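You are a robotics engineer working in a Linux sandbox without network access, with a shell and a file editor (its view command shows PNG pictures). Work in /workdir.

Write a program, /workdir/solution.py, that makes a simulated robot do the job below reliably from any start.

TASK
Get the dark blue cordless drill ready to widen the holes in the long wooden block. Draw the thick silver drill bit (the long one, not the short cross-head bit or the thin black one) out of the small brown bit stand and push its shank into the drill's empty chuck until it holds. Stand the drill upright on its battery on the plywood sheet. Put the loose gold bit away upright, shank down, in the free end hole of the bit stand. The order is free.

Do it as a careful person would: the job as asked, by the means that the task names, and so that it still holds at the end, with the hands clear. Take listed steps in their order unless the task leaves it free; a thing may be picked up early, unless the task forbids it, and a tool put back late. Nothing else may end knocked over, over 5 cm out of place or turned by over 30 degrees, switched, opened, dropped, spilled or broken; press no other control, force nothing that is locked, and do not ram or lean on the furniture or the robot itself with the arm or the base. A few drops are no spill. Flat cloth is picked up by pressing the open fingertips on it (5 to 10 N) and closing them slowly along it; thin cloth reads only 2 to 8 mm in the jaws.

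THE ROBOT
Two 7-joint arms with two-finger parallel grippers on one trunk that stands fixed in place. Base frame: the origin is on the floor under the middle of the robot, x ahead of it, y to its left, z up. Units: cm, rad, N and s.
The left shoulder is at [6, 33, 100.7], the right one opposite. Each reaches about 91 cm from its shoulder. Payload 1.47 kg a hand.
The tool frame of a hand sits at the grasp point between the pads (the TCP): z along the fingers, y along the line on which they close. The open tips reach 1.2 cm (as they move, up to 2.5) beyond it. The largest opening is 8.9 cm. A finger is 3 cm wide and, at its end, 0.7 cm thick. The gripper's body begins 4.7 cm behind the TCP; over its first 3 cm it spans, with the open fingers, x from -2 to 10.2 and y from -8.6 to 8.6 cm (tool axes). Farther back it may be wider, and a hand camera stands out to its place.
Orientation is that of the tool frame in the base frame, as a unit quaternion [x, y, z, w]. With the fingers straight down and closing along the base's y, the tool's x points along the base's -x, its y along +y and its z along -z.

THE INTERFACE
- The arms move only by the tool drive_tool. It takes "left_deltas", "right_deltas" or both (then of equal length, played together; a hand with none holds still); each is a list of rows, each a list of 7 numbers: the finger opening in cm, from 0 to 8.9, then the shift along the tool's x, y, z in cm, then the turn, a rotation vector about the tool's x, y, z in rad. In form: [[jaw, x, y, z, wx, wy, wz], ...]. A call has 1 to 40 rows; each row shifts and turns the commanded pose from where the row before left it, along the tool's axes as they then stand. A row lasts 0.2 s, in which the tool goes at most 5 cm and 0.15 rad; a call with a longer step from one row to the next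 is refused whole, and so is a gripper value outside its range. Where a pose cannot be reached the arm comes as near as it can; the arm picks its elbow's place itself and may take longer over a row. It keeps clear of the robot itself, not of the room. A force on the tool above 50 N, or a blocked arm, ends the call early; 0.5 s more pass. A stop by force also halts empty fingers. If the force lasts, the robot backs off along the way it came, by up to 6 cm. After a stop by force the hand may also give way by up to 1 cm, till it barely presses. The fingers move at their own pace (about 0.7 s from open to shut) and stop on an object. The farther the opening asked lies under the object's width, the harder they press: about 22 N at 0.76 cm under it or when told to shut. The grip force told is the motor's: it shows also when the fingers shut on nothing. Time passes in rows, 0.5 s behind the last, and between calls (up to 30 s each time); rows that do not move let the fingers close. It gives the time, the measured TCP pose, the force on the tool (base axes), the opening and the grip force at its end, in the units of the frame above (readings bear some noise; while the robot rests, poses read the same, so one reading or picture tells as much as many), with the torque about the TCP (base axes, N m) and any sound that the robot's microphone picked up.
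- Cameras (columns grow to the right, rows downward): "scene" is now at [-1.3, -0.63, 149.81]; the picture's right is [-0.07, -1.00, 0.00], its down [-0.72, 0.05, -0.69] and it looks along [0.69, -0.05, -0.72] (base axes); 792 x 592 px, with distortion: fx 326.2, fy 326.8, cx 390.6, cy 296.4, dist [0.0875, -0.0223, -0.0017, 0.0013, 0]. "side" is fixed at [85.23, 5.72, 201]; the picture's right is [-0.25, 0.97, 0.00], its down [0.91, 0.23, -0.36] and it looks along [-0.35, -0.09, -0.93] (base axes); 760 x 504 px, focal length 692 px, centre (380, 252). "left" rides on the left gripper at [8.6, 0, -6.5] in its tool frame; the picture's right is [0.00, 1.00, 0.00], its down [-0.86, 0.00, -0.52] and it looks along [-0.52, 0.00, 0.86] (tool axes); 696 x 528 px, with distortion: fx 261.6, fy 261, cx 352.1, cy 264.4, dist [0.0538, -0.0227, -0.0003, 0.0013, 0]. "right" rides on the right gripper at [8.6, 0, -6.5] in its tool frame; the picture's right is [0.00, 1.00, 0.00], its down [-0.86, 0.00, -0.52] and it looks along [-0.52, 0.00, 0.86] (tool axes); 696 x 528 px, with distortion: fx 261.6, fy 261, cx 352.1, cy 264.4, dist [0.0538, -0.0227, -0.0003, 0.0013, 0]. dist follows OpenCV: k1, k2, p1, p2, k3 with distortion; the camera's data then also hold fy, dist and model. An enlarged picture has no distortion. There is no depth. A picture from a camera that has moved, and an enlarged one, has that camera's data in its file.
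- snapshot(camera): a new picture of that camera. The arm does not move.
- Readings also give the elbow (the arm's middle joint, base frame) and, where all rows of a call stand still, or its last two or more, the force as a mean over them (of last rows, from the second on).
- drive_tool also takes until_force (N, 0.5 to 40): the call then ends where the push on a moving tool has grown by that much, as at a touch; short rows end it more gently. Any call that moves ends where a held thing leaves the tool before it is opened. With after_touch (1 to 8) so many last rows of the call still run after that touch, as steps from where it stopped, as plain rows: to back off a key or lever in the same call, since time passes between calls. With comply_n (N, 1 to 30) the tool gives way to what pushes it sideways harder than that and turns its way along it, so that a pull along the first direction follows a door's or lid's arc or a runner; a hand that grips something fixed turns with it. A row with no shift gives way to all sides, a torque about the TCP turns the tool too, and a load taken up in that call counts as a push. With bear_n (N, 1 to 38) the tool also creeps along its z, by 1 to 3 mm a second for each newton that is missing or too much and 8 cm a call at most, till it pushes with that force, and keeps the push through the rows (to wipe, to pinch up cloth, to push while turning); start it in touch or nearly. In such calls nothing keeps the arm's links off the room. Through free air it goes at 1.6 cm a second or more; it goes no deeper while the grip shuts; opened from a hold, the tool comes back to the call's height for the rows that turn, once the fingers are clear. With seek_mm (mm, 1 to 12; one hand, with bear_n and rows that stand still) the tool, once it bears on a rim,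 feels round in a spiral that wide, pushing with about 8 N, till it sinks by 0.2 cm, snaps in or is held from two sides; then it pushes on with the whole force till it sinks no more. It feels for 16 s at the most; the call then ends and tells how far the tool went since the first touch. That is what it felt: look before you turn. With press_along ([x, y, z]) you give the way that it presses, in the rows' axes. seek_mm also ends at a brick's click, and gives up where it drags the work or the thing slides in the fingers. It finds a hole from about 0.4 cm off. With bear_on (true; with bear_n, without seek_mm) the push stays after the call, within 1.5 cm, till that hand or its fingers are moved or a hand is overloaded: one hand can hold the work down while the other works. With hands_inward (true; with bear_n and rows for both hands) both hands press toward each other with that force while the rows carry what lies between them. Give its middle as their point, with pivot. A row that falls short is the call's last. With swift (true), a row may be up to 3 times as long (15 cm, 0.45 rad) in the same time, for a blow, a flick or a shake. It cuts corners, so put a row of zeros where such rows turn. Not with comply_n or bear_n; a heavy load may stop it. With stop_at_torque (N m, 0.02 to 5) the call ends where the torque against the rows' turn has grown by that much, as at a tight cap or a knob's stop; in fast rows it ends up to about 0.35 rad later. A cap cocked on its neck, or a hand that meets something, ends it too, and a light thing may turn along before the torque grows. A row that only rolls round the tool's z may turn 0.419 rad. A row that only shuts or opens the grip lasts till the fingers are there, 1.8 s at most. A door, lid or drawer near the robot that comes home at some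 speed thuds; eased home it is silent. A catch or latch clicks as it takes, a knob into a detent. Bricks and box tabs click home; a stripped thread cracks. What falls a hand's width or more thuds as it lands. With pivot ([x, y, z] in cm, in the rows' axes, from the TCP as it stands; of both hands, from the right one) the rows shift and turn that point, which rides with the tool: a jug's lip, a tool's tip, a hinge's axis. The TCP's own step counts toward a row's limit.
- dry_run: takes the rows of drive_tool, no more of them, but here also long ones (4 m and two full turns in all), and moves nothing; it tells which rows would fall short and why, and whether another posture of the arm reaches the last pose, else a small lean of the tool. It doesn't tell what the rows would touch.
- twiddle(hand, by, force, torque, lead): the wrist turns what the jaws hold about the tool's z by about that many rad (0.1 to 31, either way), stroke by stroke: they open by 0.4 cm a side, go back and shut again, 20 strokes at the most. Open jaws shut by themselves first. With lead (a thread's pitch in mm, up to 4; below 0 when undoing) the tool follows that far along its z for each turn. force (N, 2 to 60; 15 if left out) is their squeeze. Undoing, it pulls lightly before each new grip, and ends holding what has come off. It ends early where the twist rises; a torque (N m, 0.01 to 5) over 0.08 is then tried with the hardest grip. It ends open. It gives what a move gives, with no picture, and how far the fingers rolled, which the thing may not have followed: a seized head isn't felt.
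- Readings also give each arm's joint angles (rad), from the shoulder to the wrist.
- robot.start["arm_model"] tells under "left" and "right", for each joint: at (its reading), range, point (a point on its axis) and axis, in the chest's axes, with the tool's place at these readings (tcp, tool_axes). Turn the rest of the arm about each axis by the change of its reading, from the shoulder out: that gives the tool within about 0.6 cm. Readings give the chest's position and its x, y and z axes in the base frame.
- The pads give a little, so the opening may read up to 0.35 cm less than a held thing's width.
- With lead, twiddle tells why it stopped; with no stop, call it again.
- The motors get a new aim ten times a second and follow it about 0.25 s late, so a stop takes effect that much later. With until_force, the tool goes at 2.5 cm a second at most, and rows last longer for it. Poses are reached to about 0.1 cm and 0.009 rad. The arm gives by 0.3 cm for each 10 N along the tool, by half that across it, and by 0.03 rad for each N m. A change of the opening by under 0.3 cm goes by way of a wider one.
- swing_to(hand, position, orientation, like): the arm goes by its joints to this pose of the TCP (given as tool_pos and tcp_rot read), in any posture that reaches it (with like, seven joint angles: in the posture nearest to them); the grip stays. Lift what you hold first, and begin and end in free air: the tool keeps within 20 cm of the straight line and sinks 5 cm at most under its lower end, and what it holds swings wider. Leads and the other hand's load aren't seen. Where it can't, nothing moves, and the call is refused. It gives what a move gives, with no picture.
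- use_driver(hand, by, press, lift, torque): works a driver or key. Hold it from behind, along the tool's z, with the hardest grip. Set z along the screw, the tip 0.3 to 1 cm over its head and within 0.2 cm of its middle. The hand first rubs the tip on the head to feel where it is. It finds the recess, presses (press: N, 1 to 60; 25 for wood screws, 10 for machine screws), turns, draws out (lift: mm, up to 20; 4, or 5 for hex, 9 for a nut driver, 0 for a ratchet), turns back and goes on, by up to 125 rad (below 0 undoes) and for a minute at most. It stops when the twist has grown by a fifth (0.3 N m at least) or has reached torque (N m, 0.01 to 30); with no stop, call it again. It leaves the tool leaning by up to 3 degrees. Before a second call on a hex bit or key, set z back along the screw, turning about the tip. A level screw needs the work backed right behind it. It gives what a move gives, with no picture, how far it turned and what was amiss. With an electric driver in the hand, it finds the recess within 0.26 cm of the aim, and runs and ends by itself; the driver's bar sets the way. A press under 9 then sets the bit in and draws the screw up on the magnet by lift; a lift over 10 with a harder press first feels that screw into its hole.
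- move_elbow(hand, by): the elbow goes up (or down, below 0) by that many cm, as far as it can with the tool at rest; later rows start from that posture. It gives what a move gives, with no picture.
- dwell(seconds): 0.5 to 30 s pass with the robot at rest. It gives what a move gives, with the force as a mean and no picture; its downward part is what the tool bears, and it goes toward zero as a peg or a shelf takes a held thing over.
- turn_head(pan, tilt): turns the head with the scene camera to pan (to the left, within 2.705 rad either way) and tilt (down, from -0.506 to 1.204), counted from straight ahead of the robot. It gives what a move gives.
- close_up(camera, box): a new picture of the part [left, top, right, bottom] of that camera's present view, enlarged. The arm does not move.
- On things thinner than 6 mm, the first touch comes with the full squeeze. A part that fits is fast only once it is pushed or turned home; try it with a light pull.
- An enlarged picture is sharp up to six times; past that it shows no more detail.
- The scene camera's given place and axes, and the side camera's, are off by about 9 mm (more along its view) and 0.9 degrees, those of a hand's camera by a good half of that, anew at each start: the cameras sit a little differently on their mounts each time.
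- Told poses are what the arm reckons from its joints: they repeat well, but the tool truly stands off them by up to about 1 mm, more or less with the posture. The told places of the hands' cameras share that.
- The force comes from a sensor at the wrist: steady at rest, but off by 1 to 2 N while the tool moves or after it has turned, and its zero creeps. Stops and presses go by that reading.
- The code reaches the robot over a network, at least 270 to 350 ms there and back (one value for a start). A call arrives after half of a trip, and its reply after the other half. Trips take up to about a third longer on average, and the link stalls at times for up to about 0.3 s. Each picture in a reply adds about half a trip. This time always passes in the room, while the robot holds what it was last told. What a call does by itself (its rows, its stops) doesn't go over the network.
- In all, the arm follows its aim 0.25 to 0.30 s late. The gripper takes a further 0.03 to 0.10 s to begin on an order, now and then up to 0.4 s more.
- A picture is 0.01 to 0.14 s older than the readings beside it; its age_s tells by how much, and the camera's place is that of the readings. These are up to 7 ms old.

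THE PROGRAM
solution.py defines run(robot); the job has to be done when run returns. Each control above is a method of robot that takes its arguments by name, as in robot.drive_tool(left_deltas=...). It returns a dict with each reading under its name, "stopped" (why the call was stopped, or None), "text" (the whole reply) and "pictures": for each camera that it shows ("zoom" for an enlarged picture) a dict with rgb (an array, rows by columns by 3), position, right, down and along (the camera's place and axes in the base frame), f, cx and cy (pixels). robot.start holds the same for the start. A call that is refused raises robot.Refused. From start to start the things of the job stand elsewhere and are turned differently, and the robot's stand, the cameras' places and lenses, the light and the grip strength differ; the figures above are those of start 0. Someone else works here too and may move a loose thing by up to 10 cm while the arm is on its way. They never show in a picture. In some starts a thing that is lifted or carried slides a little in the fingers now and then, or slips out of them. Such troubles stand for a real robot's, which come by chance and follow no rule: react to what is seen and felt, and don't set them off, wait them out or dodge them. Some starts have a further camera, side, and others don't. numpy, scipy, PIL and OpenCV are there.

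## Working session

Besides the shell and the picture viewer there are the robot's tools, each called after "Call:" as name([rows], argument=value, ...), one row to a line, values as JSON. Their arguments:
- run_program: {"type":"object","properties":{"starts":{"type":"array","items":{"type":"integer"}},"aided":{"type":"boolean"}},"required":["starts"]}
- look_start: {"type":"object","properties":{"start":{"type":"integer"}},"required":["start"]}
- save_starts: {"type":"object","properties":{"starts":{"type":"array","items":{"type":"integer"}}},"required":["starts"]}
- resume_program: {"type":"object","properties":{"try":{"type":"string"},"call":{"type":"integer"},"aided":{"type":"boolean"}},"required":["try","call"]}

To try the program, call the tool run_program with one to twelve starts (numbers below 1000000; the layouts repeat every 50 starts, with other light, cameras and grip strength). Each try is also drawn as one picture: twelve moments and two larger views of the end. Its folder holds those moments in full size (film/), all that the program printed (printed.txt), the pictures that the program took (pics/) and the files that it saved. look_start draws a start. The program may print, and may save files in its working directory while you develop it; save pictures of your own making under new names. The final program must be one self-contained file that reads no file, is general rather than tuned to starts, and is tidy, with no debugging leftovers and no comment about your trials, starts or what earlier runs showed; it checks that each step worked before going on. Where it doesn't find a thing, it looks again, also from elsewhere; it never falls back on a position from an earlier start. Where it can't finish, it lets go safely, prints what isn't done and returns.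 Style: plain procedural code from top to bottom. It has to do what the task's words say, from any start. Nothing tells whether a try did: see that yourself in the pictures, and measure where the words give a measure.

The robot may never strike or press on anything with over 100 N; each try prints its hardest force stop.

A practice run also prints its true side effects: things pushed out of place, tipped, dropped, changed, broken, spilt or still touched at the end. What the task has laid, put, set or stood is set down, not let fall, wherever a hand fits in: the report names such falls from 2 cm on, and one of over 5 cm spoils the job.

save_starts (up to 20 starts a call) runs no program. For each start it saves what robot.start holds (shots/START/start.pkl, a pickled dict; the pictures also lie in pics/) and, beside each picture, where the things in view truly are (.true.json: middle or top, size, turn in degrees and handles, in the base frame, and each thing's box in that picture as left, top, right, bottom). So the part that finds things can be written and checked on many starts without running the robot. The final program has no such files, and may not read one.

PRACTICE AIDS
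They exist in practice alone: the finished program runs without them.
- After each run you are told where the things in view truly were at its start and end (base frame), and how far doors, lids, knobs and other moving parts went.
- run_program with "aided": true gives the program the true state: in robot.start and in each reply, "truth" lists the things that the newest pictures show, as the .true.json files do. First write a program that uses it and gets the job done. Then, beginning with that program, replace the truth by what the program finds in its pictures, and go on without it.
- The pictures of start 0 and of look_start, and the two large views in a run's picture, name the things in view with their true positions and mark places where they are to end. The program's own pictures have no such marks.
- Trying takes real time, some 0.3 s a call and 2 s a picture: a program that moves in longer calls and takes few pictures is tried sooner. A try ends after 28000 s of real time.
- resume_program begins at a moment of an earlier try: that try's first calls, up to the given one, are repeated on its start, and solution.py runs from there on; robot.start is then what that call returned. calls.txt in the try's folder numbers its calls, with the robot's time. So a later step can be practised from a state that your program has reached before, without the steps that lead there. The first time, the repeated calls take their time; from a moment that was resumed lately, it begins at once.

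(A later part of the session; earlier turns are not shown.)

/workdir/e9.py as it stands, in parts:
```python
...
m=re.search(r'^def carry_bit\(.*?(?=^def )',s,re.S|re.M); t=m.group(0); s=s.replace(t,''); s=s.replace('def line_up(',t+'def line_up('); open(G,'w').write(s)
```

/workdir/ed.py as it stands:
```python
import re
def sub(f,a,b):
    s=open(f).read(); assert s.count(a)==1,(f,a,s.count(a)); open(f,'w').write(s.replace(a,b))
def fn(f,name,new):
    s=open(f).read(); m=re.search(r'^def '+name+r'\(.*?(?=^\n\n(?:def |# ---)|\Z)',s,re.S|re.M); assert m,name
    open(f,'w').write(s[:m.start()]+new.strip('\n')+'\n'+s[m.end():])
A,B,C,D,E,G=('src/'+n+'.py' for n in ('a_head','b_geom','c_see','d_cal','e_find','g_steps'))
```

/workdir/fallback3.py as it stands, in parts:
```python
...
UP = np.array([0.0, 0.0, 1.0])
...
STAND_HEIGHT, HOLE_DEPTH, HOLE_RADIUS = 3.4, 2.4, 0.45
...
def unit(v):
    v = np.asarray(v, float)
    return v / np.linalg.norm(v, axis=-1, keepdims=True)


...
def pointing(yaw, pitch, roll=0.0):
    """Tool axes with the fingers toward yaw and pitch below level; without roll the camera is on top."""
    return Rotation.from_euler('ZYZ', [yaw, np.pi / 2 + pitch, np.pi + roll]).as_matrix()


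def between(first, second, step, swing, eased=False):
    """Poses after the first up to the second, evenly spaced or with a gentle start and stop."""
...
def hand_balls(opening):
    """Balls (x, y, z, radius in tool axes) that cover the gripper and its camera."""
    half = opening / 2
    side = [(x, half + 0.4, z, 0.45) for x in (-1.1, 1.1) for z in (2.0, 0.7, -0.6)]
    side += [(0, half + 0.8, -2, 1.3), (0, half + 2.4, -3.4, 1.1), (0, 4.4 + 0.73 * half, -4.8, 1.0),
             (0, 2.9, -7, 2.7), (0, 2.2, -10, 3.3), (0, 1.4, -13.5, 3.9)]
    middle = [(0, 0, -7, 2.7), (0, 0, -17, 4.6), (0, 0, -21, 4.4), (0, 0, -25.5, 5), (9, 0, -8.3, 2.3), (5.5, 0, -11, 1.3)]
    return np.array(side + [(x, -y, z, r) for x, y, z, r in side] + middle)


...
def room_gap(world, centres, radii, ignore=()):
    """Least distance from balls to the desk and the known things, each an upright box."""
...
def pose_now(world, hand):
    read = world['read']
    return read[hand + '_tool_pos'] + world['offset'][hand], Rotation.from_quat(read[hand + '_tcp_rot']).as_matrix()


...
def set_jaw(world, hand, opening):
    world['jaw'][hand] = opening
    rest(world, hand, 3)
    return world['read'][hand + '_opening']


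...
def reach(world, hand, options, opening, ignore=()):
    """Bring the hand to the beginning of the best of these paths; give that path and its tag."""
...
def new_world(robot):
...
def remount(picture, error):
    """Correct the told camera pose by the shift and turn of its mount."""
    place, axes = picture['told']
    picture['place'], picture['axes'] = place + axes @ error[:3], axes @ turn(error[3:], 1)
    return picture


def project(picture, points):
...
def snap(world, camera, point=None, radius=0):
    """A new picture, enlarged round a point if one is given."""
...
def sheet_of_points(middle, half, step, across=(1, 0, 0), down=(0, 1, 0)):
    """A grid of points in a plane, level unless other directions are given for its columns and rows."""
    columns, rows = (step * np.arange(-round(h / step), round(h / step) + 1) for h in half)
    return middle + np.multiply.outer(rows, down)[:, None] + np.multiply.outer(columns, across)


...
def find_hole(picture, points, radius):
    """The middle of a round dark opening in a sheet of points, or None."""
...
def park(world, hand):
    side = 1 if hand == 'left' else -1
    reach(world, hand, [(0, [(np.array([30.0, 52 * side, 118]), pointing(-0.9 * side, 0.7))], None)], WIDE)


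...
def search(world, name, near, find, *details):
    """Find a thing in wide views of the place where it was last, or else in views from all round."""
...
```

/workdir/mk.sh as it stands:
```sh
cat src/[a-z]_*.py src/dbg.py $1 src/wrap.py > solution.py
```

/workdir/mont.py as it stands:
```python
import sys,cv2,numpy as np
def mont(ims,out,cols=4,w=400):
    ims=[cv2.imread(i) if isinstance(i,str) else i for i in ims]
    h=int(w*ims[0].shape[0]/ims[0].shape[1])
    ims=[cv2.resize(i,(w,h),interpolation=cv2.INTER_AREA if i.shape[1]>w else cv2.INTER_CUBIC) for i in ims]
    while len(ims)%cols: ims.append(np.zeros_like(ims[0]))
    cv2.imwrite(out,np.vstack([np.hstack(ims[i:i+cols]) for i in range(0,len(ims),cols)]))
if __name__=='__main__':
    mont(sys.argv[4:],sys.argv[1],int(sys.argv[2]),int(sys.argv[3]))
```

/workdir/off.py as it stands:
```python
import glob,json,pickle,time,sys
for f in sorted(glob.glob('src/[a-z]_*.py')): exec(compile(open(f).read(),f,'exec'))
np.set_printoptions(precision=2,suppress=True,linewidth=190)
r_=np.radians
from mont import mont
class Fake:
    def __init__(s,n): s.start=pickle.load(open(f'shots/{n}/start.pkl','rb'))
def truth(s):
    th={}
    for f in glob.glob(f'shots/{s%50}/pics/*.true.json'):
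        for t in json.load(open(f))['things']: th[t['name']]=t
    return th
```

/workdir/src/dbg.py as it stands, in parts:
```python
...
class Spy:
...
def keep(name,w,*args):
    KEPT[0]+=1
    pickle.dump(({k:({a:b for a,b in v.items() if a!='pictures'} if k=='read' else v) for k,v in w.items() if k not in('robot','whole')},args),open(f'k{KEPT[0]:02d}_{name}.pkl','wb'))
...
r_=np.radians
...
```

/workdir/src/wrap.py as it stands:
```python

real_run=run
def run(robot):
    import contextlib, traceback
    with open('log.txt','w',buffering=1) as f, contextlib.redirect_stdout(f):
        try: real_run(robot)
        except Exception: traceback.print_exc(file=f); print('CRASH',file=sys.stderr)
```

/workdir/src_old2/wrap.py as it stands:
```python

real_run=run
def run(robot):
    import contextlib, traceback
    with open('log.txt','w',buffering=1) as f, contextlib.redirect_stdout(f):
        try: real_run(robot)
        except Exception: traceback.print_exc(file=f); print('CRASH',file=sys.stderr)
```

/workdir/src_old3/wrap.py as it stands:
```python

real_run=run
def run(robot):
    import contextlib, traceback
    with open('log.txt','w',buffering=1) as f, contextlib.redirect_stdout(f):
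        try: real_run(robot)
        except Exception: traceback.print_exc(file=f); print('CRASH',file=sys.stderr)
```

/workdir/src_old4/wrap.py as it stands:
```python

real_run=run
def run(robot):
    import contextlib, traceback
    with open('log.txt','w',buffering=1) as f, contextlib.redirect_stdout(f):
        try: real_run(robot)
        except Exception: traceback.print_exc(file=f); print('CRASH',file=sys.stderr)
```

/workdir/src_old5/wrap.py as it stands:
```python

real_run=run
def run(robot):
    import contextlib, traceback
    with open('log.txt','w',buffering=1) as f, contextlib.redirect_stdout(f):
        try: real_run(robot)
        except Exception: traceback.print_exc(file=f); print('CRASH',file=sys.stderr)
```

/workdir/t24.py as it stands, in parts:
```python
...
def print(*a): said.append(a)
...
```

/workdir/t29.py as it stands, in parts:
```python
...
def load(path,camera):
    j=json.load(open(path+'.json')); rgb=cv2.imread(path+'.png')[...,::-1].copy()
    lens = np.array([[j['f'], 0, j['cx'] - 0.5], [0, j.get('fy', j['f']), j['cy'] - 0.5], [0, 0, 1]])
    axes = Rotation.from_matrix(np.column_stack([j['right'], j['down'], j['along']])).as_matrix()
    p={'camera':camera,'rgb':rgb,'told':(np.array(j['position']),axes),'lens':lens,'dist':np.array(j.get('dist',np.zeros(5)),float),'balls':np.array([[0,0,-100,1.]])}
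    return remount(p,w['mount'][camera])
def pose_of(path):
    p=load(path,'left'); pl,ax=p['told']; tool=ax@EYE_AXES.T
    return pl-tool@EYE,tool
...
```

View /workdir/v/m.png

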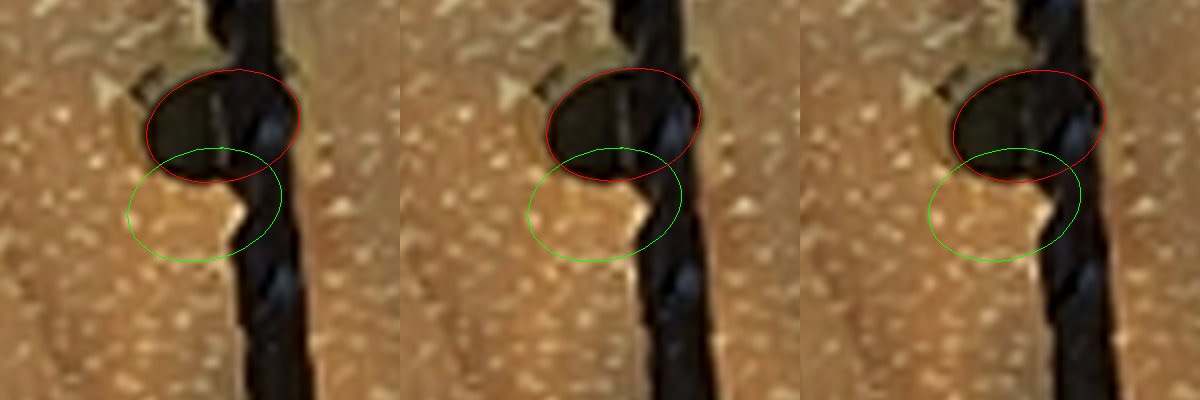

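```bash
cd /workdir && grep -n "pinch True" runs/059_start206/log.txt; awk '/pinch True/{f=1} f' runs/059_start206/log.txt | grep -v "look_from\|close_up\|^hole\|^slots\|^ \[\|^stand" | head -42 | cut -c1-260
```

```text
278:pinch True 2.5 0.0
341:pinch True 2.500000000000003 0.0
pinch True 2.5 0.0
   # 187 play<rest<set_jaw<pinch_bit l t 389.8 [58.17, 14.87, 90.5] F [-0.9, -1.7, 2.8] op 1.56 0.1 q [ 0.3  0.3 -0.   1.8  0.   1.   0.3]  {'_mean force': [-0.88, -1.54, 2.84]}
   # 189 play<glide<pinch_bit<pick_up_bit l t 397.6 [62.12, 14.95, 78.56] F [-0.1, 0.0, 0.1] op 1.56 0.1 q [ 0.3  0.6 -0.   1.7  0.   0.8  0.3]  
   # 190 play<glide<shift_by<pinch_bit l t 400.9 [62.12, 14.94, 77.51] F [-0.2, -0.2, 0.6] op 1.56 0.1 q [ 0.3  0.6 -0.   1.7  0.   0.8  0.3] in row 12 (left hand): TOUCH 
   # 191 play<glide<shift_by<pinch_bit l t 402.4 [62.13, 14.93, 77.51] F [-2.0, 0.4, 3.9] op 1.56 0.3 q [ 0.3  0.6 -0.   1.7  0.   0.8  0.3]  
   # 192 play<rest<set_jaw<pinch_bit l t 404.1 [62.2, 15.02, 77.46] F [-0.2, 1.5, 3.4] op 0.59 23.4 q [ 0.3  0.6 -0.   1.7  0.   0.8  0.3]  {'_mean force': [-0.67, 1.36, 3.51]}
raise (7, -100)
   # 197 play<glide<raise_bit<raise_bit l t 409.0 [60.11, 13.7, 83.23] F [0.8, 1.6, -1.8] op 0.0 19.5 q [-0.4  0.5  0.7  2.1  0.7  0.3 -0.9] in row 10 (left hand): the held thing left the tool 
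   # 198 play<glide<shift_by<raise_bit l t 410.9 [60.13, 13.68, 91.19] F [0.3, 0.3, -1.0] op 0.0 19.4 q [-0.4  0.3  0.7  2.1  0.6  0.5 -0.8]  
raised True 0.0
Trouble in putting the gold bit away: the gold bit did not come up with the fingers
   # 199 play<rest<set_jaw<attempt l t 412.5 [60.18, 13.65, 91.18] F [0.3, 0.1, -0.9] op 1.6 0.0 q [-0.4  0.3  0.7  2.1  0.6  0.5 -0.8]  {'_mean force': [0.23, 0.16, -0.94]}
ends [0.02 0.19]
   # 230 travel<reach<pinch_bit<pick_up_bit l t 472.4 [57.73, 14.14, 90.5] F [-0.3, 0.0, 0.3] op 1.6 0.1 q [ 0.4  0.3 -0.1  1.8  0.   1.   0.1]  
pinch True 2.500000000000003 0.0
   # 232 play<rest<set_jaw<pinch_bit l t 474.2 [57.75, 14.13, 90.5] F [-0.4, -0.1, -0.1] op 1.6 0.1 q [ 0.4  0.3 -0.1  1.8  0.   1.   0.1]  {'_mean force': [-0.3, -0.13, 0.13]}
   # 234 play<glide<pinch_bit<pick_up_bit l t 482.6 [61.68, 13.39, 78.65] F [-0.3, -0.2, 0.3] op 1.6 0.0 q [ 0.4  0.6 -0.1  1.7  0.   0.8  0.1]  
   # 235 play<glide<shift_by<pinch_bit l t 486.1 [61.69, 13.38, 77.51] F [-0.1, 0.4, 0.2] op 1.6 0.0 q [ 0.4  0.6 -0.1  1.7  0.   0.8  0.1] in row 13 (left hand): TOUCH 
   # 236 play<glide<shift_by<pinch_bit l t 487.6 [61.72, 13.36, 77.5] F [-1.9, 1.1, 3.8] op 1.6 0.1 q [ 0.4  0.6 -0.1  1.7  0.   0.8  0.1]  
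   # 237 play<rest<set_jaw<pinch_bit l t 489.5 [61.74, 13.37, 77.47] F [1.6, -0.4, 2.6] op 0.55 23.6 q [ 0.4  0.6 -0.1  1.7  0.   0.8  0.1]  {'_mean force': [0.66, -0.13, 2.78]}
raise (7, -100)
   # 243 play<glide<raise_bit<raise_bit l t 497.1 [54.83, 17.12, 94.86] F [1.3, 2.3, -4.1] op 0.55 23.3 q [-0.9  0.9  0.9  1.9  0.9  1.4 -2.3]  
raised True 0.55
direct True
   # 246 play<glide<carry_bit<line_up l t 500.7 [60.03, 28.72, 94.67] F [0.7, 2.5, -4.1] op 0.55 24.0 q [-1.1  0.9  0.9  1.8  0.9  1.3 -2.3]  
line up [ 0.1  -0.99  0.  ] -0.6511350072181185
   # 247 play<glide<line_up<line_up l t 501.8 [59.93, 28.8, 94.67] F [1.0, 2.2, -4.3] op 0.55 23.7 q [-1.1  0.9  0.9  1.8  0.9  1.3 -2.3]  
   # 248 snapshot {'camera': 'left'}
   # 250 play<glide<line_up<line_up l t 504.2 [59.86, 30.17, 94.61] F [1.1, 2.2, -3.8] op 0.55 23.4 q [-1.1  0.9  0.9  1.8  0.9  1.4 -2.3]  
   # 251 snapshot {'camera': 'left'}
held [-7.21  0.    2.11] 180.0 0.9583778 [-0.63 -0.73 -0.26]
was [-7.36  0.    2.15] [-1.  0.  0.]
held (array([-7.21,  0.  ,  2.11]), array([-1.,  0.,  0.])) mouth [60.07 27.96 78.31] -> [60.07 27.91 78.68] [0.37 0.   0.05]
   # 253 play<glide<feel_for_hole<seat_bit l t 511.0 [59.85, 30.19, 86.83] F [0.0, 0.3, -0.4] op 0.55 23.3 q [-1.   1.   0.8  1.7  0.8  1.3 -2.4]  
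   # 254 play<glide<feel_for_hole<seat_bit l t 518.5 [59.88, 30.23, 85.67] F [0.0, -0.1, 0.6] op 0.55 23.2 q [-1.   1.1  0.8  1.7  0.8  1.3 -2.4] in row 33 (left hand): TOUCH 
peck [-0.19 -0.02 -0.07] 0.55
   # 255 play<glide<feel_for_hole<seat_bit l t 522.4 [59.89, 30.01, 85.67] F [0.1, -0.1, 0.6] op 0.55 23.0 q [-1.   1.1  0.8  1.7  0.8  1.3 -2.4] in row 16 (left hand): TOUCH 
peck [-0.19 -0.01  0.15] 0.55
   # 256 play<glide<feel_for_hole<seat_bit l t 526.5 [59.86, 30.17, 85.68] F [0.2, 0.0, 0.3] op 0.55 23.4 q [-1.   1.1  0.8  1.7  0.8  1.3 -2.4] in row 16 (left hand): TOUCH 
peck [-0.18  0.06 -0.01] 0.55
   # 257 play<glide<feel_for_hole<seat_bit l t 530.4 [59.94, 30.1, 85.66] F [0.3, -0.2, 1.1] op 0.55 23.2 q [-1.   1.1  0.8  1.7  0.8  1.3 -2.4] in row 15 (left hand): TOUCH 
peck [-0.2  -0.08  0.05] 0.55
```

```bash
cd /workdir && ls runs/059_start206/pics | grep png | tail -32 | tr '\n' ' '
```

```text
180_zoom.png 183_zoom.png 186_zoom.png 190_zoom.png 193_zoom.png 197_zoom.png 200_zoom.png 205_zoom.png 209_zoom.png 212_zoom.png 215_zoom.png 219_zoom.png 223_zoom.png 239_zoom.png 242_zoom.png 246_zoom.png 249_zoom.png 254_zoom.png 257_zoom.png 261_zoom.png 264_zoom.png 267_zoom.png 272_zoom.png 288_left.png 289_zoom.png 291_left.png 292_zoom.png 309_zoom.png 312_zoom.png 315_zoom.png 318_zoom.png 324_zoom.png 
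```

```bash
cd /workdir && cat > t30.py <<'EOF'
from t29 import *
for P,ns in (('runs/058_start206/pics/',(197,200,204,207,210,214,218)),('runs/059_start206/pics/',(249,254,257,261,264,267,272))):
  for n in ns:
    p=load(P+f'{n}_zoom','left'); print(n,p['place'],end=' ')
    find_hole(p,sheet_of_points(np.array([53.42,25.76,78.32]),(1.2,1.2),0.015),HOLE_RADIUS)
print(w['boxes'])
P='runs/059_start206/pics/'
mont([P+f'{n}.png' for n in ('264_zoom','267_zoom','272_zoom','288_left','289_zoom','292_zoom')],'v/m.png',3,500)
EOF
python3 t30.py
```

```text
197 [ 50.27  44.74 101.05] hole 1.0209398 [53.41 25.78 78.32]
200 [ 55.5   25.24 108.5 ] hole 1.2850401 [53.41 25.75 78.32]
204 [ 55.91  48.68 111.59] hole 0.59806794 [53.38 25.69 78.32]
207 [ 48.91  32.44 117.55] hole 0.69019586 [53.36 25.71 78.32]
210 [ 32.64  25.37 111.59] hole 0.68462557 [53.39 25.79 78.32]
214 [ 58.78  14.49 100.42] hole 0.0 [52.22 24.56 78.32]
218 [66.58 14.73 97.19] hole 0.6701389 [53.41 25.73 78.32]
249 [ 50.26  44.82 101.04] hole 1.0279427 [53.41 25.78 78.32]
254 [ 56.84  20.27 107.84] hole 1.2199074 [53.42 25.78 78.32]
257 [ 55.89  48.69 111.63] hole 0.6058151 [53.41 25.67 78.32]
261 [ 48.96  32.44 117.53] hole 0.6868661 [53.38 25.73 78.32]
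264 [ 32.7   25.41 111.66] hole 0.6952474 [53.41 25.76 78.32]
267 [ 58.05  13.63 100.54] hole 0.0 [52.22 24.56 78.32]
272 [66.07 12.3  97.18] hole 0.56837714 [53.45 25.75 78.32]
{'block': (array([62.4 , -8.  , 85.15]), array([19.6,  5.7]), np.float64(0.0)), 'clamp': (array([46.  ,  1.2 , 84.05]), array([9. , 2.5]), np.float64(2.6179938779914944)), 'drill': (array([ 55.17, -26.6 , 109.4 ]), array([4.5, 3.2]), np.float64(2.443460952792061)), 'battery': (array([ 54.56, -26.08,  83.8 ]), array([6.5, 3.8]), np.float64(2.443460952792061)), 'stand': (array([55.13, 26.26, 78.45]), array([7, 3]), np.float64(0.32114058236695664)), 0: (array([60.11, 27.92, 78.45]), array([0.3, 0.3]), np.float64(0.32114058236695664)), 1: (array([56.79, 26.81, 85.55]), array([0.3, 0.3]), np.float64(0.32114058236695664)), 2: (array([53.47, 25.71, 78.45]), array([0.3, 0.3]), np.float64(0.32114058236695664)), 3: (array([50.15, 24.6 , 83.42]), array([0.3, 0.3]), np.float64(0.32114058236695664)), 'fitted bit': (array([ 49.04, -21.45, 108.1 ]), array([3.8, 0.8]), np.float64(2.443460952792061))}
```

View /workdir/v/m.png

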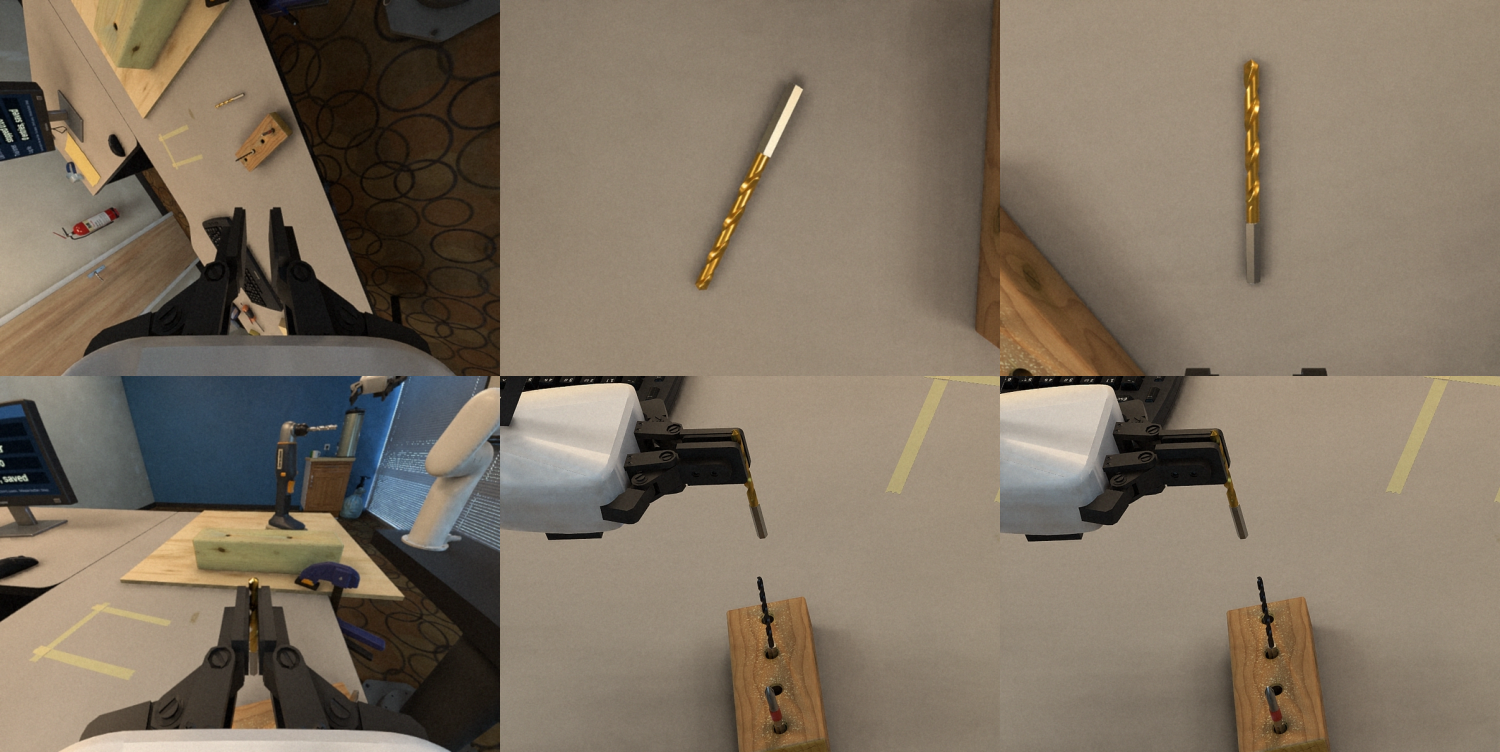

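```bash
cd /workdir && cat > t31.py <<'EOF'
from t29 import *
place=np.array([61.74,13.37,77.47]); tool=pose_of('runs/059_start206/pics/272_zoom')[1]; end=np.array([-7.36,0,2.15])
foot = place + tool @ end + 0.4 * UP
balls=hand_balls(0.8)
for rise in (4,7,9,11):
  for yaw in r_([-130,-100,-70]):
    upright=pointing(yaw,0)
    ends = [(foot, tool)] + between((foot, tool), (foot + rise * UP, upright), 3, 0.35) + [(foot + 12 * UP, upright)]
    path=[(point - axes @ end, axes) for point, axes in ends]
    poses=[p for a,b in zip(path,path[1:]) for p in between(a,b,0.5,0.03)]
    g=[room_gap(w,p+balls[:,:3]@t.T,balls[:,3]) for p,t in poses]; i=np.argmin(g)
    print(rise,round(np.degrees(yaw)),round(g[i],2),i,len(g),(w['boxes'][1][0]-poses[i][0])@poses[i][1])
EOF
python3 t31.py; python3 mont.py v/m.png 2 700 runs/058_start206/pics/398_zoom.png runs/058_start206/pics/158_zoom.png; ls runs/058_start206/film
```

```text
4 -130 0.47 78 100 [-2.41  5.48 -9.3 ]
4 -100 -1.04 71 88 [ -1.55  -0.16 -10.05]
4 -70 0.73 65 82 [-1.55 -6.23 -8.34]
7 -130 2.51 81 94 [-4.81  5.68 -8.75]
7 -100 1.54 71 82 [ -4.55  -0.16 -10.05]
7 -70 2.75 65 76 [-4.55 -6.23 -8.34]
9 -130 3.54 0 90 [ -7.63 -12.02  -7.75]
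9 -100 3.41 71 78 [ -6.55  -0.16 -10.05]
9 -70 3.63 0 72 [ -7.44 -12.08  -7.66]
11 -130 3.57 0 86 [ -7.63 -12.02  -7.73]
11 -100 3.62 0 74 [ -7.54 -12.03  -7.69]
11 -70 3.66 0 68 [ -7.44 -12.08  -7.63]
00_0s.png
01_22s.png
02_72s.png
03_106s.png
04_151s.png
05_195s.png
06_277s.png
07_345s.png
08_489s.png
09_610s.png
10_793s.png
11_872s.png
```

```bash
cd /workdir && cat > x21.py <<'EOF'
def run(robot):
    robot=Spy(robot)
    world=new_world(robot)
    world['boxes'] = {'unseen': (np.array([78, 0, 110]), np.array([40, 90]), 0.0)}
    world['read'] = robot.turn_head(pan=0.05, tilt=0.5)
    park(world,'right')
    ims=[]
    for roll in (np.pi/2+0.5-np.pi/2, -0.5, np.pi/2-0.5,-np.pi/2-0.5):
        try: reach(world,'left',[(0,[(np.array([40,-5,126.]),pointing(-np.pi/2,0,roll))],None)],0.8)
        except Trouble as e: print(e); continue
        set_jaw(world,'left',0.8); snap(world,'left'); snap(world,'scene')
        P,R=pose_now(world,'left')
        keep('hand',world,snap(world,'scene',P-10*R[:,2],14),(P,R))
EOF
sh mk.sh x21.py
```

```text
(no output)
```

Call:
run_program(starts=[206], aided=true)

```text
start 206: the program ran to its end; ended at 34 s after 25 calls; force stops 0; side effects: none; picture: runs/060_start206/film.png
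truly, at the start (base frame, cm): drill chuck middle [70.0, 26.0, 106.2], turned to -0.0 degrees (shut 0.0, open 360.0); cordless angle drill middle [70.0, 28.1, 94.4], turned -90.0 degrees; plywood sheet top [67.0, -27.0, 76.2], turned 90.0 degrees; gold drill bit middle [59.8, 15.0, 75.3], turned 90.0 degrees; first bit stand hole top [60.1, 28.0, 76.0], turned 18.0 degrees
truly, at the end (base frame, cm): drill chuck middle [70.0, 26.0, 106.2], turned to -0.0 degrees (shut 0.0, open 360.0); cordless angle drill middle [70.0, 28.1, 94.4], turned -90.0 degrees; plywood sheet top [67.0, -27.0, 76.2], turned 90.0 degrees; gold drill bit middle [59.8, 15.0, 75.3], turned 90.0 degrees; first bit stand hole top [60.1, 28.0, 76.0], turned 18.0 degrees
truly, parts that move: drill chuck turns from 0 (shut) to 360 (open) degrees: -0 at the start, -0 to -0 on the way, -0 at the end
```

```bash
cd /workdir && cat > t32.py <<'EOF'
from t29 import *
ims=[]
for f in sorted(glob.glob('runs/060_start206/k*hand.pkl')):
    _,(p,(P,R))=pickle.load(open(f,'rb')); remount(p,w['mount']['scene'])
    im=p['rgb'][...,::-1].copy(); print(unit(P-10*R[:,2]-p['place'])@R)
    for b in hand_balls(0.8):
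        c=P+R@b[:3]; u=project(p,c); r=np.linalg.norm(project(p,c+b[3]*p['axes'][:,0])-u)
        cv2.circle(im,tuple(np.int32(u)),int(r),(0,255,0),1)
    cv2.circle(im,tuple(np.int32(project(p,P+R@[-4.55,0,-10]))),3,(0,0,255),-1)
    ims.append(im)
mont(ims,'v/m.png',2,700)
EOF
python3 t32.py
```

```text
[-0.89 -0.45 -0.11]
[-0.1  -0.99 -0.1 ]
[-0.99  0.1  -0.1 ]
[ 0.99 -0.09 -0.1 ]
```

View /workdir/v/m.png

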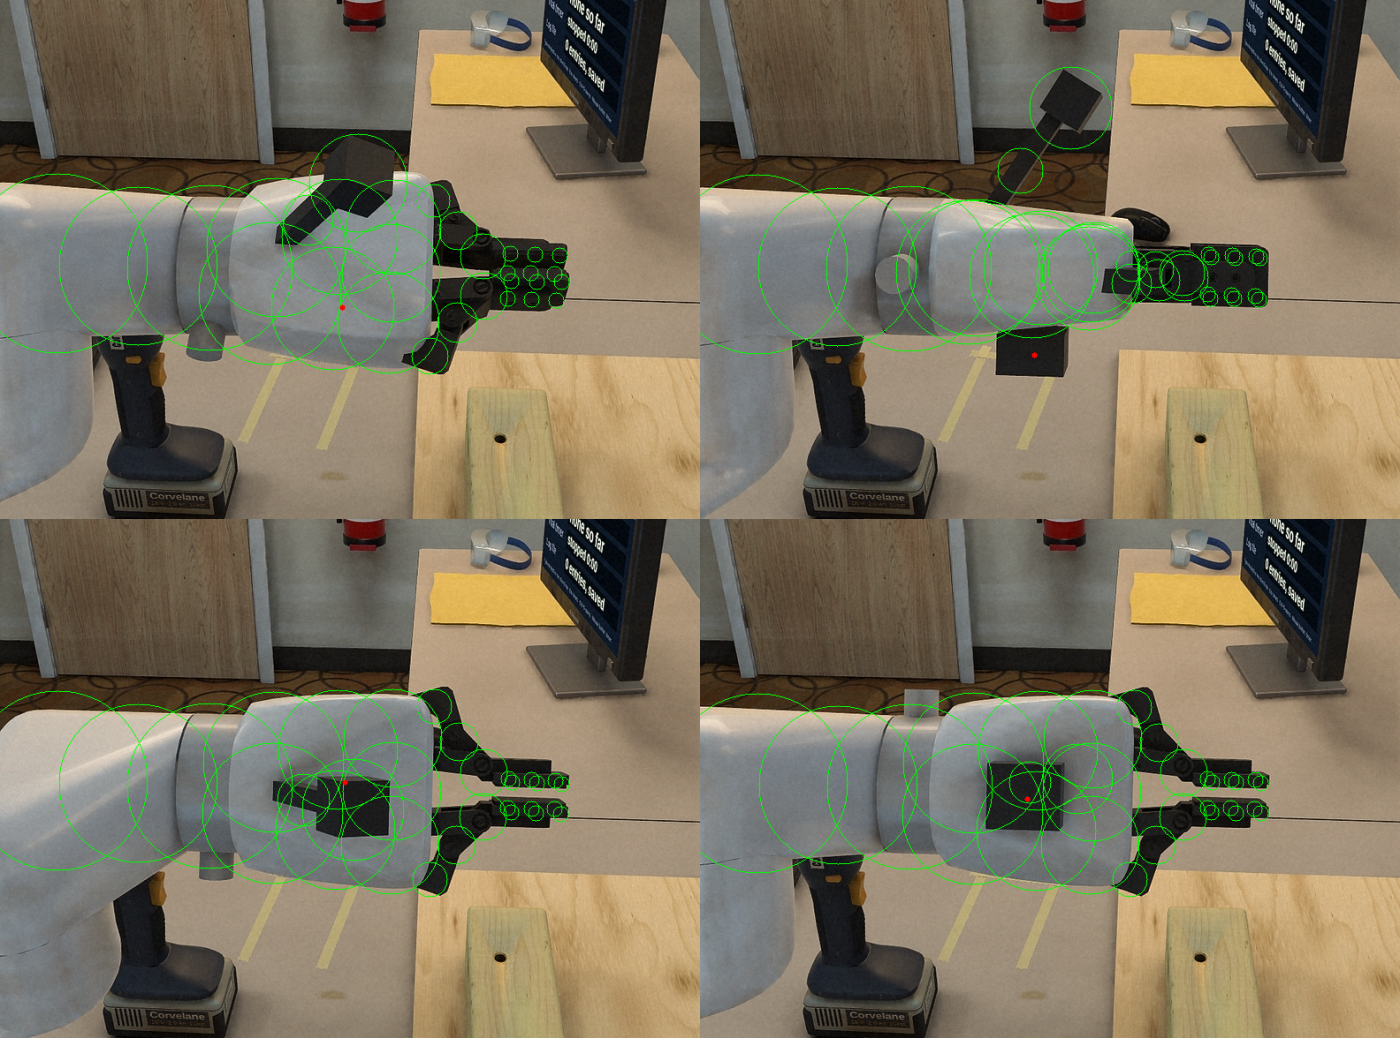

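```bash
cd /workdir && python3 - <<'EOF'
exec(open('ed.py').read())
sub(B,"""             (0, 2.9, -7, 2.7), (0, 2.2, -10, 3.3), (0, 1.4, -13.5, 3.9)]""","""             (0, 2.9, -7, 2.7), (0, 2.2, -10, 3.3), (0, 1.4, -13.5, 3.9),
             (-4.5, 0.9, -9.3, 1.4), (-4.5, 0.9, -11.1, 1.4), (0, 4.7, -16.7, 1.4)]""")
EOF
python3 - <<'EOF'
import glob,re
rows=[]
for f in sorted(glob.glob('/workdir/runs/0[3-5]*/log.txt')):
    L=open(f).read().split('\n')
    for i,l in enumerate(L):
        if l.startswith('pinch '):
            seg=[]
            for m in L[i+1:i+24]:
                if m.startswith('pinch ') or 'look_from' in m: break
                seg.append(m)
            calls=[m for m in seg if 'pinch_bit' in m and ' op ' in m]
            cl=[k for k,m in enumerate(calls) if 'set_jaw' in m]
            if len(cl)<2: continue
            c=calls[cl[1]]; b=calls[cl[1]-1]
            g=lambda m:(re.search(r'\[([^\]]*)\] F \[([^\]]*)\] op (\S+) (\S+)',m).groups())
            gb,gc=g(b),g(c)
            lost=[re.search(r'<(\w+_bit)\S* .*?(in row \d+)',m).groups() for m in seg if 'left the tool' in m and re.search(r'<(\w+_bit)\S* .*?(in row \d+)',m)]
            print(f.split('/')[-2],l[6:16],'z',gb[0].split(',')[2],gc[0].split(',')[2],'Fz',gb[1].split(',')[2],gc[1],'op',gc[2],gc[3],lost or '')
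EOF
python3 - <<'EOF'
import glob,json
names=set()
for f in glob.glob('/workdir/shots/0/pics/*.true.json'):
    for t in json.load(open(f))['things']:
        if t['name'] not in names: names.add(t['name']); print(t['name'],t.get('centre') or t.get('top'),t.get('size'))
EOF
```

```text
031_start0 False -5.0 z  77.52  77.49 Fz  3.8 -1.7, 0.4, 4.9 op 0.67 21.9 
031_start0 True 2.5 z  77.52  77.48 Fz  3.3 0.4, 0.5, 4.1 op 0.56 21.3 
031_start12 True 2.5 z  77.51  77.47 Fz  3.5 0.5, -0.8, 2.7 op 0.59 27.5 
031_start15 False -2.0 z  77.5  77.45 Fz  4.3 0.0, 0.3, 3.5 op 0.0 20.1 
031_start15 True 2.500 z  77.52  77.5 Fz  3.7 -0.4, 0.0, 2.9 op 0.55 27.1 
031_start20 False -3.0 z  77.51  77.48 Fz  5.0 -0.1, 0.6, 4.0 op 0.69 28.4 
031_start20 True 2.5 z  77.51  77.43 Fz  4.3 -0.6, -0.7, 3.1 op 0.0 19.5 
031_start20 True 2.499 z  77.49  77.45 Fz  4.1 -0.8, 0.7, 4.7 op 0.56 27.0 
031_start3 True 2.5 z  77.45  77.4 Fz  3.8 0.0, 1.8, 4.0 op 0.6 27.9 
031_start9 True 2.5 z  77.54  77.5 Fz  3.8 -0.6, 1.9, 3.4 op 0.59 27.4 
033_start10 True 2.5 z  77.46  77.44 Fz  3.6 0.2, 1.5, 3.6 op 0.55 22.5 
033_start11 True 2.5 z  77.43  77.38 Fz  4.3 0.2, 1.6, 3.9 op 0.56 27.3 
033_start13 True 2.5 z  77.49  77.46 Fz  3.7 -1.2, -0.9, 3.8 op 0.56 27.0 
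033_start14 True 2.5 z  77.51  77.48 Fz  3.7 0.9, 0.3, 3.6 op 0.6 27.3 
033_start16 True 2.5 z  77.54  77.51 Fz  4.2 0.0, 1.5, 3.8 op 0.59 27.2 
033_start17 True 2.5 z  77.5  77.5 Fz  3.6 -0.1, 0.6, 3.2 op 0.61 24.6 [('lift_bit', 'in row 13')]
033_start17 True 2.500 z  77.49  77.4 Fz  2.8 0.4, 0.5, 2.9 op 0.0 19.3 
033_start17 True 2.499 z  77.49  77.45 Fz  3.1 -0.5, 0.3, 2.9 op 0.57 24.3 
033_start18 True 2.5 z  77.6  77.51 Fz  3.1 -0.6, 1.0, 3.4 op 0.0 21.2 
033_start18 True 2.500 z  77.58  77.54 Fz  3.4 0.7, 0.8, 3.6 op 0.56 26.8 
033_start19 True 2.5 z  77.52  77.49 Fz  3.6 -0.5, -1.0, 2.9 op 0.61 27.1 
033_start22 False -2.0 z  77.56  77.53 Fz  4.5 -0.7, 0.1, 4.0 op 0.67 27.8 
033_start22 True 2.5 z  77.53  77.49 Fz  3.0 -1.3, 0.2, 3.9 op 0.56 27.1 [('lift_bit', 'in row 10')]
033_start22 True 2.499 z  77.56  77.52 Fz  2.8 0.4, 0.1, 3.6 op 0.56 26.9 
033_start4 True 2.5 z  77.5  77.46 Fz  3.9 0.9, -0.2, 3.0 op 0.6 27.1 
033_start6 True 2.5 z  77.51  77.43 Fz  2.8 1.0, -0.9, 2.4 op 0.0 20.2 
033_start6 True 2.499 z  77.52  77.48 Fz  3.7 -0.6, 0.3, 3.3 op 0.56 25.9 
033_start8 True 2.5 z  77.52  77.49 Fz  4.0 0.3, 0.5, 3.5 op 0.61 26.5 
034_start17 True 2.5 z  77.49  77.41 Fz  3.8 0.7, 0.0, 2.5 op 0.0 20.2 
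034_start17 True 2.500 z  77.47  77.45 Fz  3.7 1.3, 0.3, 3.0 op 0.57 23.9 [('carry_bit', 'in row 21')]
034_start17 False -3.0 z  77.52  77.44 Fz  2.5 0.0, 0.8, 2.8 op 0.63 24.4 
034_start17 False 0.0 z  77.48  77.44 Fz  3.1 -0.8, 0.3, 3.2 op 0.57 24.8 
034_start17 False -1.9 z  77.49  77.45 Fz  3.0 -0.6, 0.1, 2.9 op 0.63 24.8 
034_start17 False -5.0 z  77.5  77.44 Fz  3.1 -0.4, -0.8, 3.5 op 0.63 24.7 
034_start18 True 2.5 z  77.6  77.51 Fz  3.9 0.1, -0.8, 2.7 op 0.0 22.8 
034_start18 False -1.0 z  77.57  77.54 Fz  4.5 -0.9, -0.1, 3.7 op 0.64 27.4 
034_start18 True 2.5 z  77.58  77.55 Fz  4.5 -0.7, 0.0, 3.9 op 0.56 26.8 [('carry_bit', 'in row 11')]
034_start18 True 2.5 z  77.56  77.54 Fz  4.8 -0.7, 0.3, 4.1 op 0.56 27.7 
034_start21 True 2.5 z  77.49  77.46 Fz  4.4 1.1, -0.6, 3.2 op 0.6 22.8 
034_start23 False -4.0 z  77.51  77.43 Fz  4.4 -0.5, -1.4, 2.5 op 0.0 22.7 
034_start23 True 2.5 z  77.51  77.48 Fz  3.9 -0.9, -1.1, 3.1 op 0.56 26.9 
034_start25 True 2.5 z  77.53  77.44 Fz  3.8 -0.2, -1.8, 2.2 op 0.0 22.3 
034_start25 True 2.500 z  77.53  77.49 Fz  3.1 -1.7, 0.7, 4.9 op 0.56 27.1 
034_start26 True 2.5 z  77.56  77.53 Fz  4.0 -1.3, 0.5, 4.2 op 0.61 26.8 [('carry_bit', 'in row 16')]
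034_start26 True 2.500 z  77.56  77.53 Fz  3.7 -1.3, 0.3, 4.0 op 0.58 27.7 [('carry_bit', 'in row 8')]
034_start26 True 2.500 z  77.58  77.52 Fz  4.0 0.6, 0.2, 3.2 op 0.58 27.5 [('carry_bit', 'in row 11')]
034_start26 True 2.500 z  77.57  77.54 Fz  4.2 0.2, 0.5, 3.5 op 0.58 26.9 [('carry_bit', 'in row 14')]
034_start26 True 2.500 z  77.56  77.52 Fz  3.6 -1.1, -0.4, 3.8 op 0.58 27.3 [('carry_bit', 'in row 11')]
034_start26 True 2.500 z  77.57  77.53 Fz  3.9 -1.4, 0.7, 3.9 op 0.58 26.7 
034_start27 False -5.0 z  77.55  77.52 Fz  4.1 0.2, 0.4, 4.3 op 0.67 2.2 
034_start27 True 2.5 z  77.56  77.52 Fz  4.5 -1.5, 0.0, 4.2 op 0.58 21.2 
034_start28 False -3.0 z  77.49  77.42 Fz  4.3 -0.6, 0.3, 3.1 op 0.0 20.8 
034_start28 True 2.499 z  77.5  77.47 Fz  3.2 -0.3, 0.8, 2.7 op 0.56 27.5 
036_start15 False -2.0 z  77.54  77.45 Fz  4.0 0.4, -0.1, 3.2 op 0.0 21.3 
036_start15 True 2.500 z  77.53  77.49 Fz  4.0 -1.4, 0.2, 4.0 op 0.55 27.2 
036_start17 True 2.5 z  77.5  77.47 Fz  3.8 0.5, 0.3, 3.1 op 0.57 24.2 
036_start2 True 2.5 z  77.5  77.46 Fz  4.3 0.0, 0.3, 3.5 op 0.6 26.8 
036_start26 True 2.5 z  77.56  77.54 Fz  3.7 0.5, 0.4, 3.3 op 0.61 27.2 
036_start27 False -5.0 z  77.56  77.53 Fz  4.0 -0.6, 0.0, 3.9 op 0.67 21.6 
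036_start27 True 2.5 z  77.58  77.55 Fz  4.5 0.3, 0.4, 3.9 op 0.58 20.9 
036_start33 True 2.5 z  77.55  77.48 Fz  4.4 0.2, 0.9, 3.2 op 0.0 22.0 
036_start33 True 2.500 z  77.53  77.49 Fz  4.6 -0.7, 0.7, 3.9 op 0.56 27.0 
036_start33 True 2.500 z  77.55  77.52 Fz  4.7 -0.1, 2.1, 4.3 op 0.56 27.0 
037_start29 True 2.499 z  77.54  77.52 Fz  4.0 -0.8, 0.4, 3.4 op 0.76 28.0 
037_start29 False -0.9 z  77.55  77.51 Fz  3.4 -1.9, 0.7, 4.3 op 0.73 7.4 
037_start29 True 2.499 z  77.56  77.49 Fz  4.5 -0.9, -0.7, 3.8 op 0.73 28.0 
037_start29 True 2.5 z  77.55  77.51 Fz  4.0 -1.1, 0.6, 4.0 op 0.59 27.4 
037_start30 True 2.500 z  77.51  77.48 Fz  4.1 0.6, -1.0, 3.2 op 0.56 26.9 
037_start31 True 1.600 z  77.54  77.49 Fz  4.2 -0.5, 1.9, 3.5 op 0.6 27.1 [('carry_bit', 'in row 8')]
037_start32 True 2.5 z  77.5  77.49 Fz  4.4 0.8, 0.7, 3.6 op 0.6 27.0 
038_start31 True 2.5 z  77.5  77.46 Fz  5.5 -1.1, -0.3, 5.6 op 0.56 26.9 
038_start31 False 0.0 z  77.51  77.49 Fz  4.4 -0.6, 0.3, 4.2 op 0.56 26.7 
038_start31 False 0.0 z  77.54  77.5 Fz  4.0 0.0, 0.4, 3.6 op 0.56 27.2 
038_start31 False 0.0 z  77.53  77.51 Fz  4.7 -0.8, -2.3, 4.5 op 0.56 27.4 
038_start31 True 2.5 z  77.53  77.49 Fz  4.6 -1.2, 0.5, 4.4 op 0.56 26.9 
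039_start30 True 3.299 z  77.52  77.49 Fz  4.1 0.7, 0.3, 3.4 op 0.6 27.4 
039_start32 True 2.5 z  77.49  77.48 Fz  4.5 -0.8, 0.3, 4.0 op 0.6 9.6 
039_start35 True 2.5 z  77.52  77.48 Fz  3.2 -1.3, 0.8, 4.5 op 0.59 24.1 
039_start37 True 3.299 z  77.48  77.44 Fz  4.0 -0.4, 0.3, 3.4 op 0.59 27.1 
040_start39 True 2.5 z  77.89  77.78 Fz  2.6 -0.1, -0.1, -0.1 op 0.0 22.5 
040_start39 True 2.499 z  77.5  77.47 Fz  3.7 -1.3, 0.5, 3.6 op 0.56 26.9 
040_start52 True 2.5 z  77.55  77.52 Fz  3.9 -0.1, -0.3, 3.5 op 0.6 26.9 
040_start65 False -2.0 z  77.51  77.48 Fz  4.1 -1.5, 0.3, 3.7 op 0.68 27.3 
040_start65 True 2.499 z  77.51  77.48 Fz  4.2 -1.0, -2.3, 3.3 op 0.56 27.1 
040_start67 True 2.5 z  77.59  77.52 Fz  3.9 0.0, 0.6, 2.7 op 0.0 22.5 
040_start67 True 2.5 z  77.6  77.56 Fz  4.6 -0.4, 1.0, 3.5 op 0.55 27.0 
040_start67 True 2.5 z  77.61  77.59 Fz  3.6 0.2, 0.0, 3.0 op 0.55 27.2 [('raise_bit', 'in row 24')]
040_start67 False 0.0 z  77.6  77.57 Fz  4.1 -1.6, -0.5, 4.4 op 0.55 26.9 
040_start67 True 2.499 z  77.6  77.56 Fz  3.8 -0.1, -0.7, 3.5 op 0.55 26.9 
040_start68 True 2.5 z  77.54  77.51 Fz  4.2 0.2, 0.5, 3.4 op 0.61 21.4 [('raise_bit', 'in row 26')]
040_start68 True 2.5 z  77.52  77.5 Fz  3.2 -0.9, -0.5, 3.6 op 0.57 21.3 
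040_start72 False -2.0 z  77.56  77.51 Fz  4.1 -0.8, -1.2, 3.3 op 0.69 27.6 
040_start72 True 2.499 z  77.6  77.54 Fz  3.8 0.3, 0.5, 3.8 op 0.55 9.1 
040_start76 True 2.5 z  77.53  77.51 Fz  4.0 -0.7, 0.3, 3.3 op 0.6 19.4 
040_start77 False -5.0 z  77.6  77.56 Fz  4.7 0.3, -0.5, 3.6 op 0.67 27.9 
040_start77 True 2.5 z  77.56  77.49 Fz  4.4 0.8, -1.0, 3.8 op 0.0 22.4 
040_start77 False 0.0 z  77.57  77.54 Fz  4.6 -1.2, 0.4, 5.1 op 0.55 5.3 
040_start77 True 2.499 z  77.59  77.54 Fz  4.4 -0.1, 0.3, 4.0 op 0.55 26.9 
040_start81 True 1.600 z  77.52  77.49 Fz  4.0 0.7, 0.2, 3.1 op 0.6 27.1 
040_start83 True 2.5 z  77.51  77.47 Fz  4.4 0.4, 0.5, 3.7 op 0.59 27.8 
040_start83 True 2.500 z  77.52  77.46 Fz  4.4 0.3, -0.6, 3.6 op 0.56 26.7 
041_start117 True 2.5 z  77.48  77.43 Fz  4.0 0.6, -1.3, 2.9 op 0.56 25.6 
041_start50 False -5.0 z  77.53  77.49 Fz  4.7 -0.2, -0.2, 3.8 op 0.68 27.6 
041_start50 True 2.500 z  77.51  77.46 Fz  4.3 -0.5, -1.3, 2.5 op 0.0 22.9 
041_start50 False -4.9 z  77.53  77.5 Fz  3.4 -1.3, -0.9, 4.5 op 0.65 27.8 
041_start50 True 2.500 z  77.52  77.49 Fz  4.3 -0.8, -1.5, 3.2 op 0.54 27.3 
041_start53 True 2.5 z  77.52  77.49 Fz  3.0 -0.6, 0.6, 3.4 op 0.59 3.2 
041_start55 False -1.0 z  77.52  77.51 Fz  4.3 0.0, 0.4, 3.2 op 0.68 24.6 
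041_start55 True 2.499 z  77.54  77.51 Fz  4.7 0.1, 0.1, 3.7 op 0.55 24.6 
041_start57 True 2.5 z  77.93  77.76 Fz  3.2 -0.1, 0.1, -0.2 op 0.0 22.8 
041_start57 True 2.5 z  77.53  77.48 Fz  3.7 -0.5, -0.3, 3.3 op 0.56 27.2 
041_start59 True 2.5 z  77.53  77.48 Fz  3.9 -0.3, 2.0, 3.6 op 0.6 26.6 [('raise_bit', 'in row 10')]
041_start59 True 1.600 z  77.53  77.51 Fz  4.0 -1.1, -0.2, 4.0 op 0.56 27.5 [('raise_bit', 'in row 15')]
041_start59 False -1.0 z  77.53  77.5 Fz  3.1 -0.8, -0.8, 3.9 op 0.64 27.8 
041_start59 True 2.499 z  77.53  77.5 Fz  4.4 0.4, 0.4, 3.6 op 0.56 8.9 
041_start62 True 2.5 z  77.53  77.49 Fz  3.8 0.8, 0.0, 2.7 op 0.59 25.2 
041_start70 False -3.0 z  77.55  77.54 Fz  4.3 -0.4, 0.5, 3.4 op 0.68 22.6 
041_start70 True 2.499 z  77.55  77.52 Fz  4.7 -1.8, 0.4, 4.2 op 0.56 21.9 
041_start74 False -5.0 z  77.53  77.44 Fz  5.1 -1.1, -1.1, 3.3 op 0.0 20.8 
041_start74 True 2.500 z  77.53  77.49 Fz  4.3 -0.7, -1.5, 3.3 op 0.57 25.1 
041_start84 True 3.299 z  77.55  77.52 Fz  3.9 -0.4, -1.0, 3.7 op 0.55 26.6 
041_start86 True 2.5 z  77.49  77.46 Fz  3.6 0.5, 0.1, 3.0 op 0.6 27.4 
041_start88 False -5.0 z  77.53  77.5 Fz  4.8 -0.7, 0.3, 3.9 op 0.68 28.4 
041_start88 True 2.5 z  77.56  77.52 Fz  4.5 -1.4, -0.5, 4.1 op 0.56 26.9 
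052_start41 True 2.5 z  77.51  77.44 Fz  4.6 -1.1, -1.6, 3.5 op 0.0 22.7 
052_start41 True 2.500 z  77.52  77.48 Fz  4.4 1.1, -1.1, 3.8 op 0.54 27.4 
052_start43 False 0.0 z  77.54  77.51 Fz  4.2 -0.7, -0.7, 3.3 op 0.56 22.8 
052_start43 True 2.499 z  77.53  77.5 Fz  3.7 -0.7, -0.6, 3.3 op 0.56 22.8 
052_start46 True 2.5 z  77.55  77.51 Fz  4.2 0.2, 0.6, 3.8 op 0.61 26.7 
052_start47 True 2.5 z  77.58  77.54 Fz  4.5 -0.9, -0.7, 4.1 op 0.56 26.9 
052_start49 False 5.0 z  77.63  77.6 Fz  4.1 0.9, -1.0, 3.0 op 0.55 27.0 
052_start49 True 2.499 z  77.61  77.58 Fz  4.5 -1.2, -0.9, 4.3 op 0.55 26.9 
052_start95 True 1.600 z  77.47  77.43 Fz  3.0 -1.5, 0.4, 4.8 op 0.57 26.9 
052_start97 True 2.5 z  77.55  77.44 Fz  4.6 -0.9, -0.2, 3.0 op 0.0 21.0 
052_start97 True 2.5 z  77.53  77.49 Fz  4.1 0.3, 0.6, 3.7 op 0.56 25.2 
053_start99 False 5.0  z  77.81  77.88 Fz  3.9 -0.8, 1.4, 6.0 op 0.0 22.6 
054_start99 False 5.0  z  77.73  77.64 Fz  4.4 0.5, 1.4, 2.0 op 0.58 27.4 
054_start99 False 5.0  z  77.68  77.6 Fz  4.2 -0.1, 2.0, 3.6 op 0.58 27.1 
057_start99 False -5.0 z  77.66  77.6 Fz  4.4 -0.4, 1.2, 2.9 op 0.64 28.3 
057_start99 True 2.499 z  77.57  77.53 Fz  4.5 -0.6, -0.2, 3.6 op 0.58 27.6 
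059_start204 True 2.5 0 z  77.57  77.5 Fz  2.5 0.6, 0.7, 2.4 op 0.61 27.4 
059_start206 True 2.5 0 z  77.51  77.46 Fz  3.9 -0.2, 1.5, 3.4 op 0.59 23.4 [('raise_bit', 'in row 10')]
059_start206 True 2.500 z  77.5  77.47 Fz  3.8 1.6, -0.4, 2.6 op 0.55 23.6 
drill chuck [65.0, 31.0, 106.2] None
cordless angle drill [65.0, 33.1, 94.4] [11.9, 7.0, 27.4]
plywood sheet [62.0, -22.0, 76.2] [54.0, 40.0]
gold drill bit [54.8, 20.0, 75.3] [0.7, 0.7, 9.5]
first bit stand hole [53.2, 14.0, 76.0] [0.9, 0.9]
```

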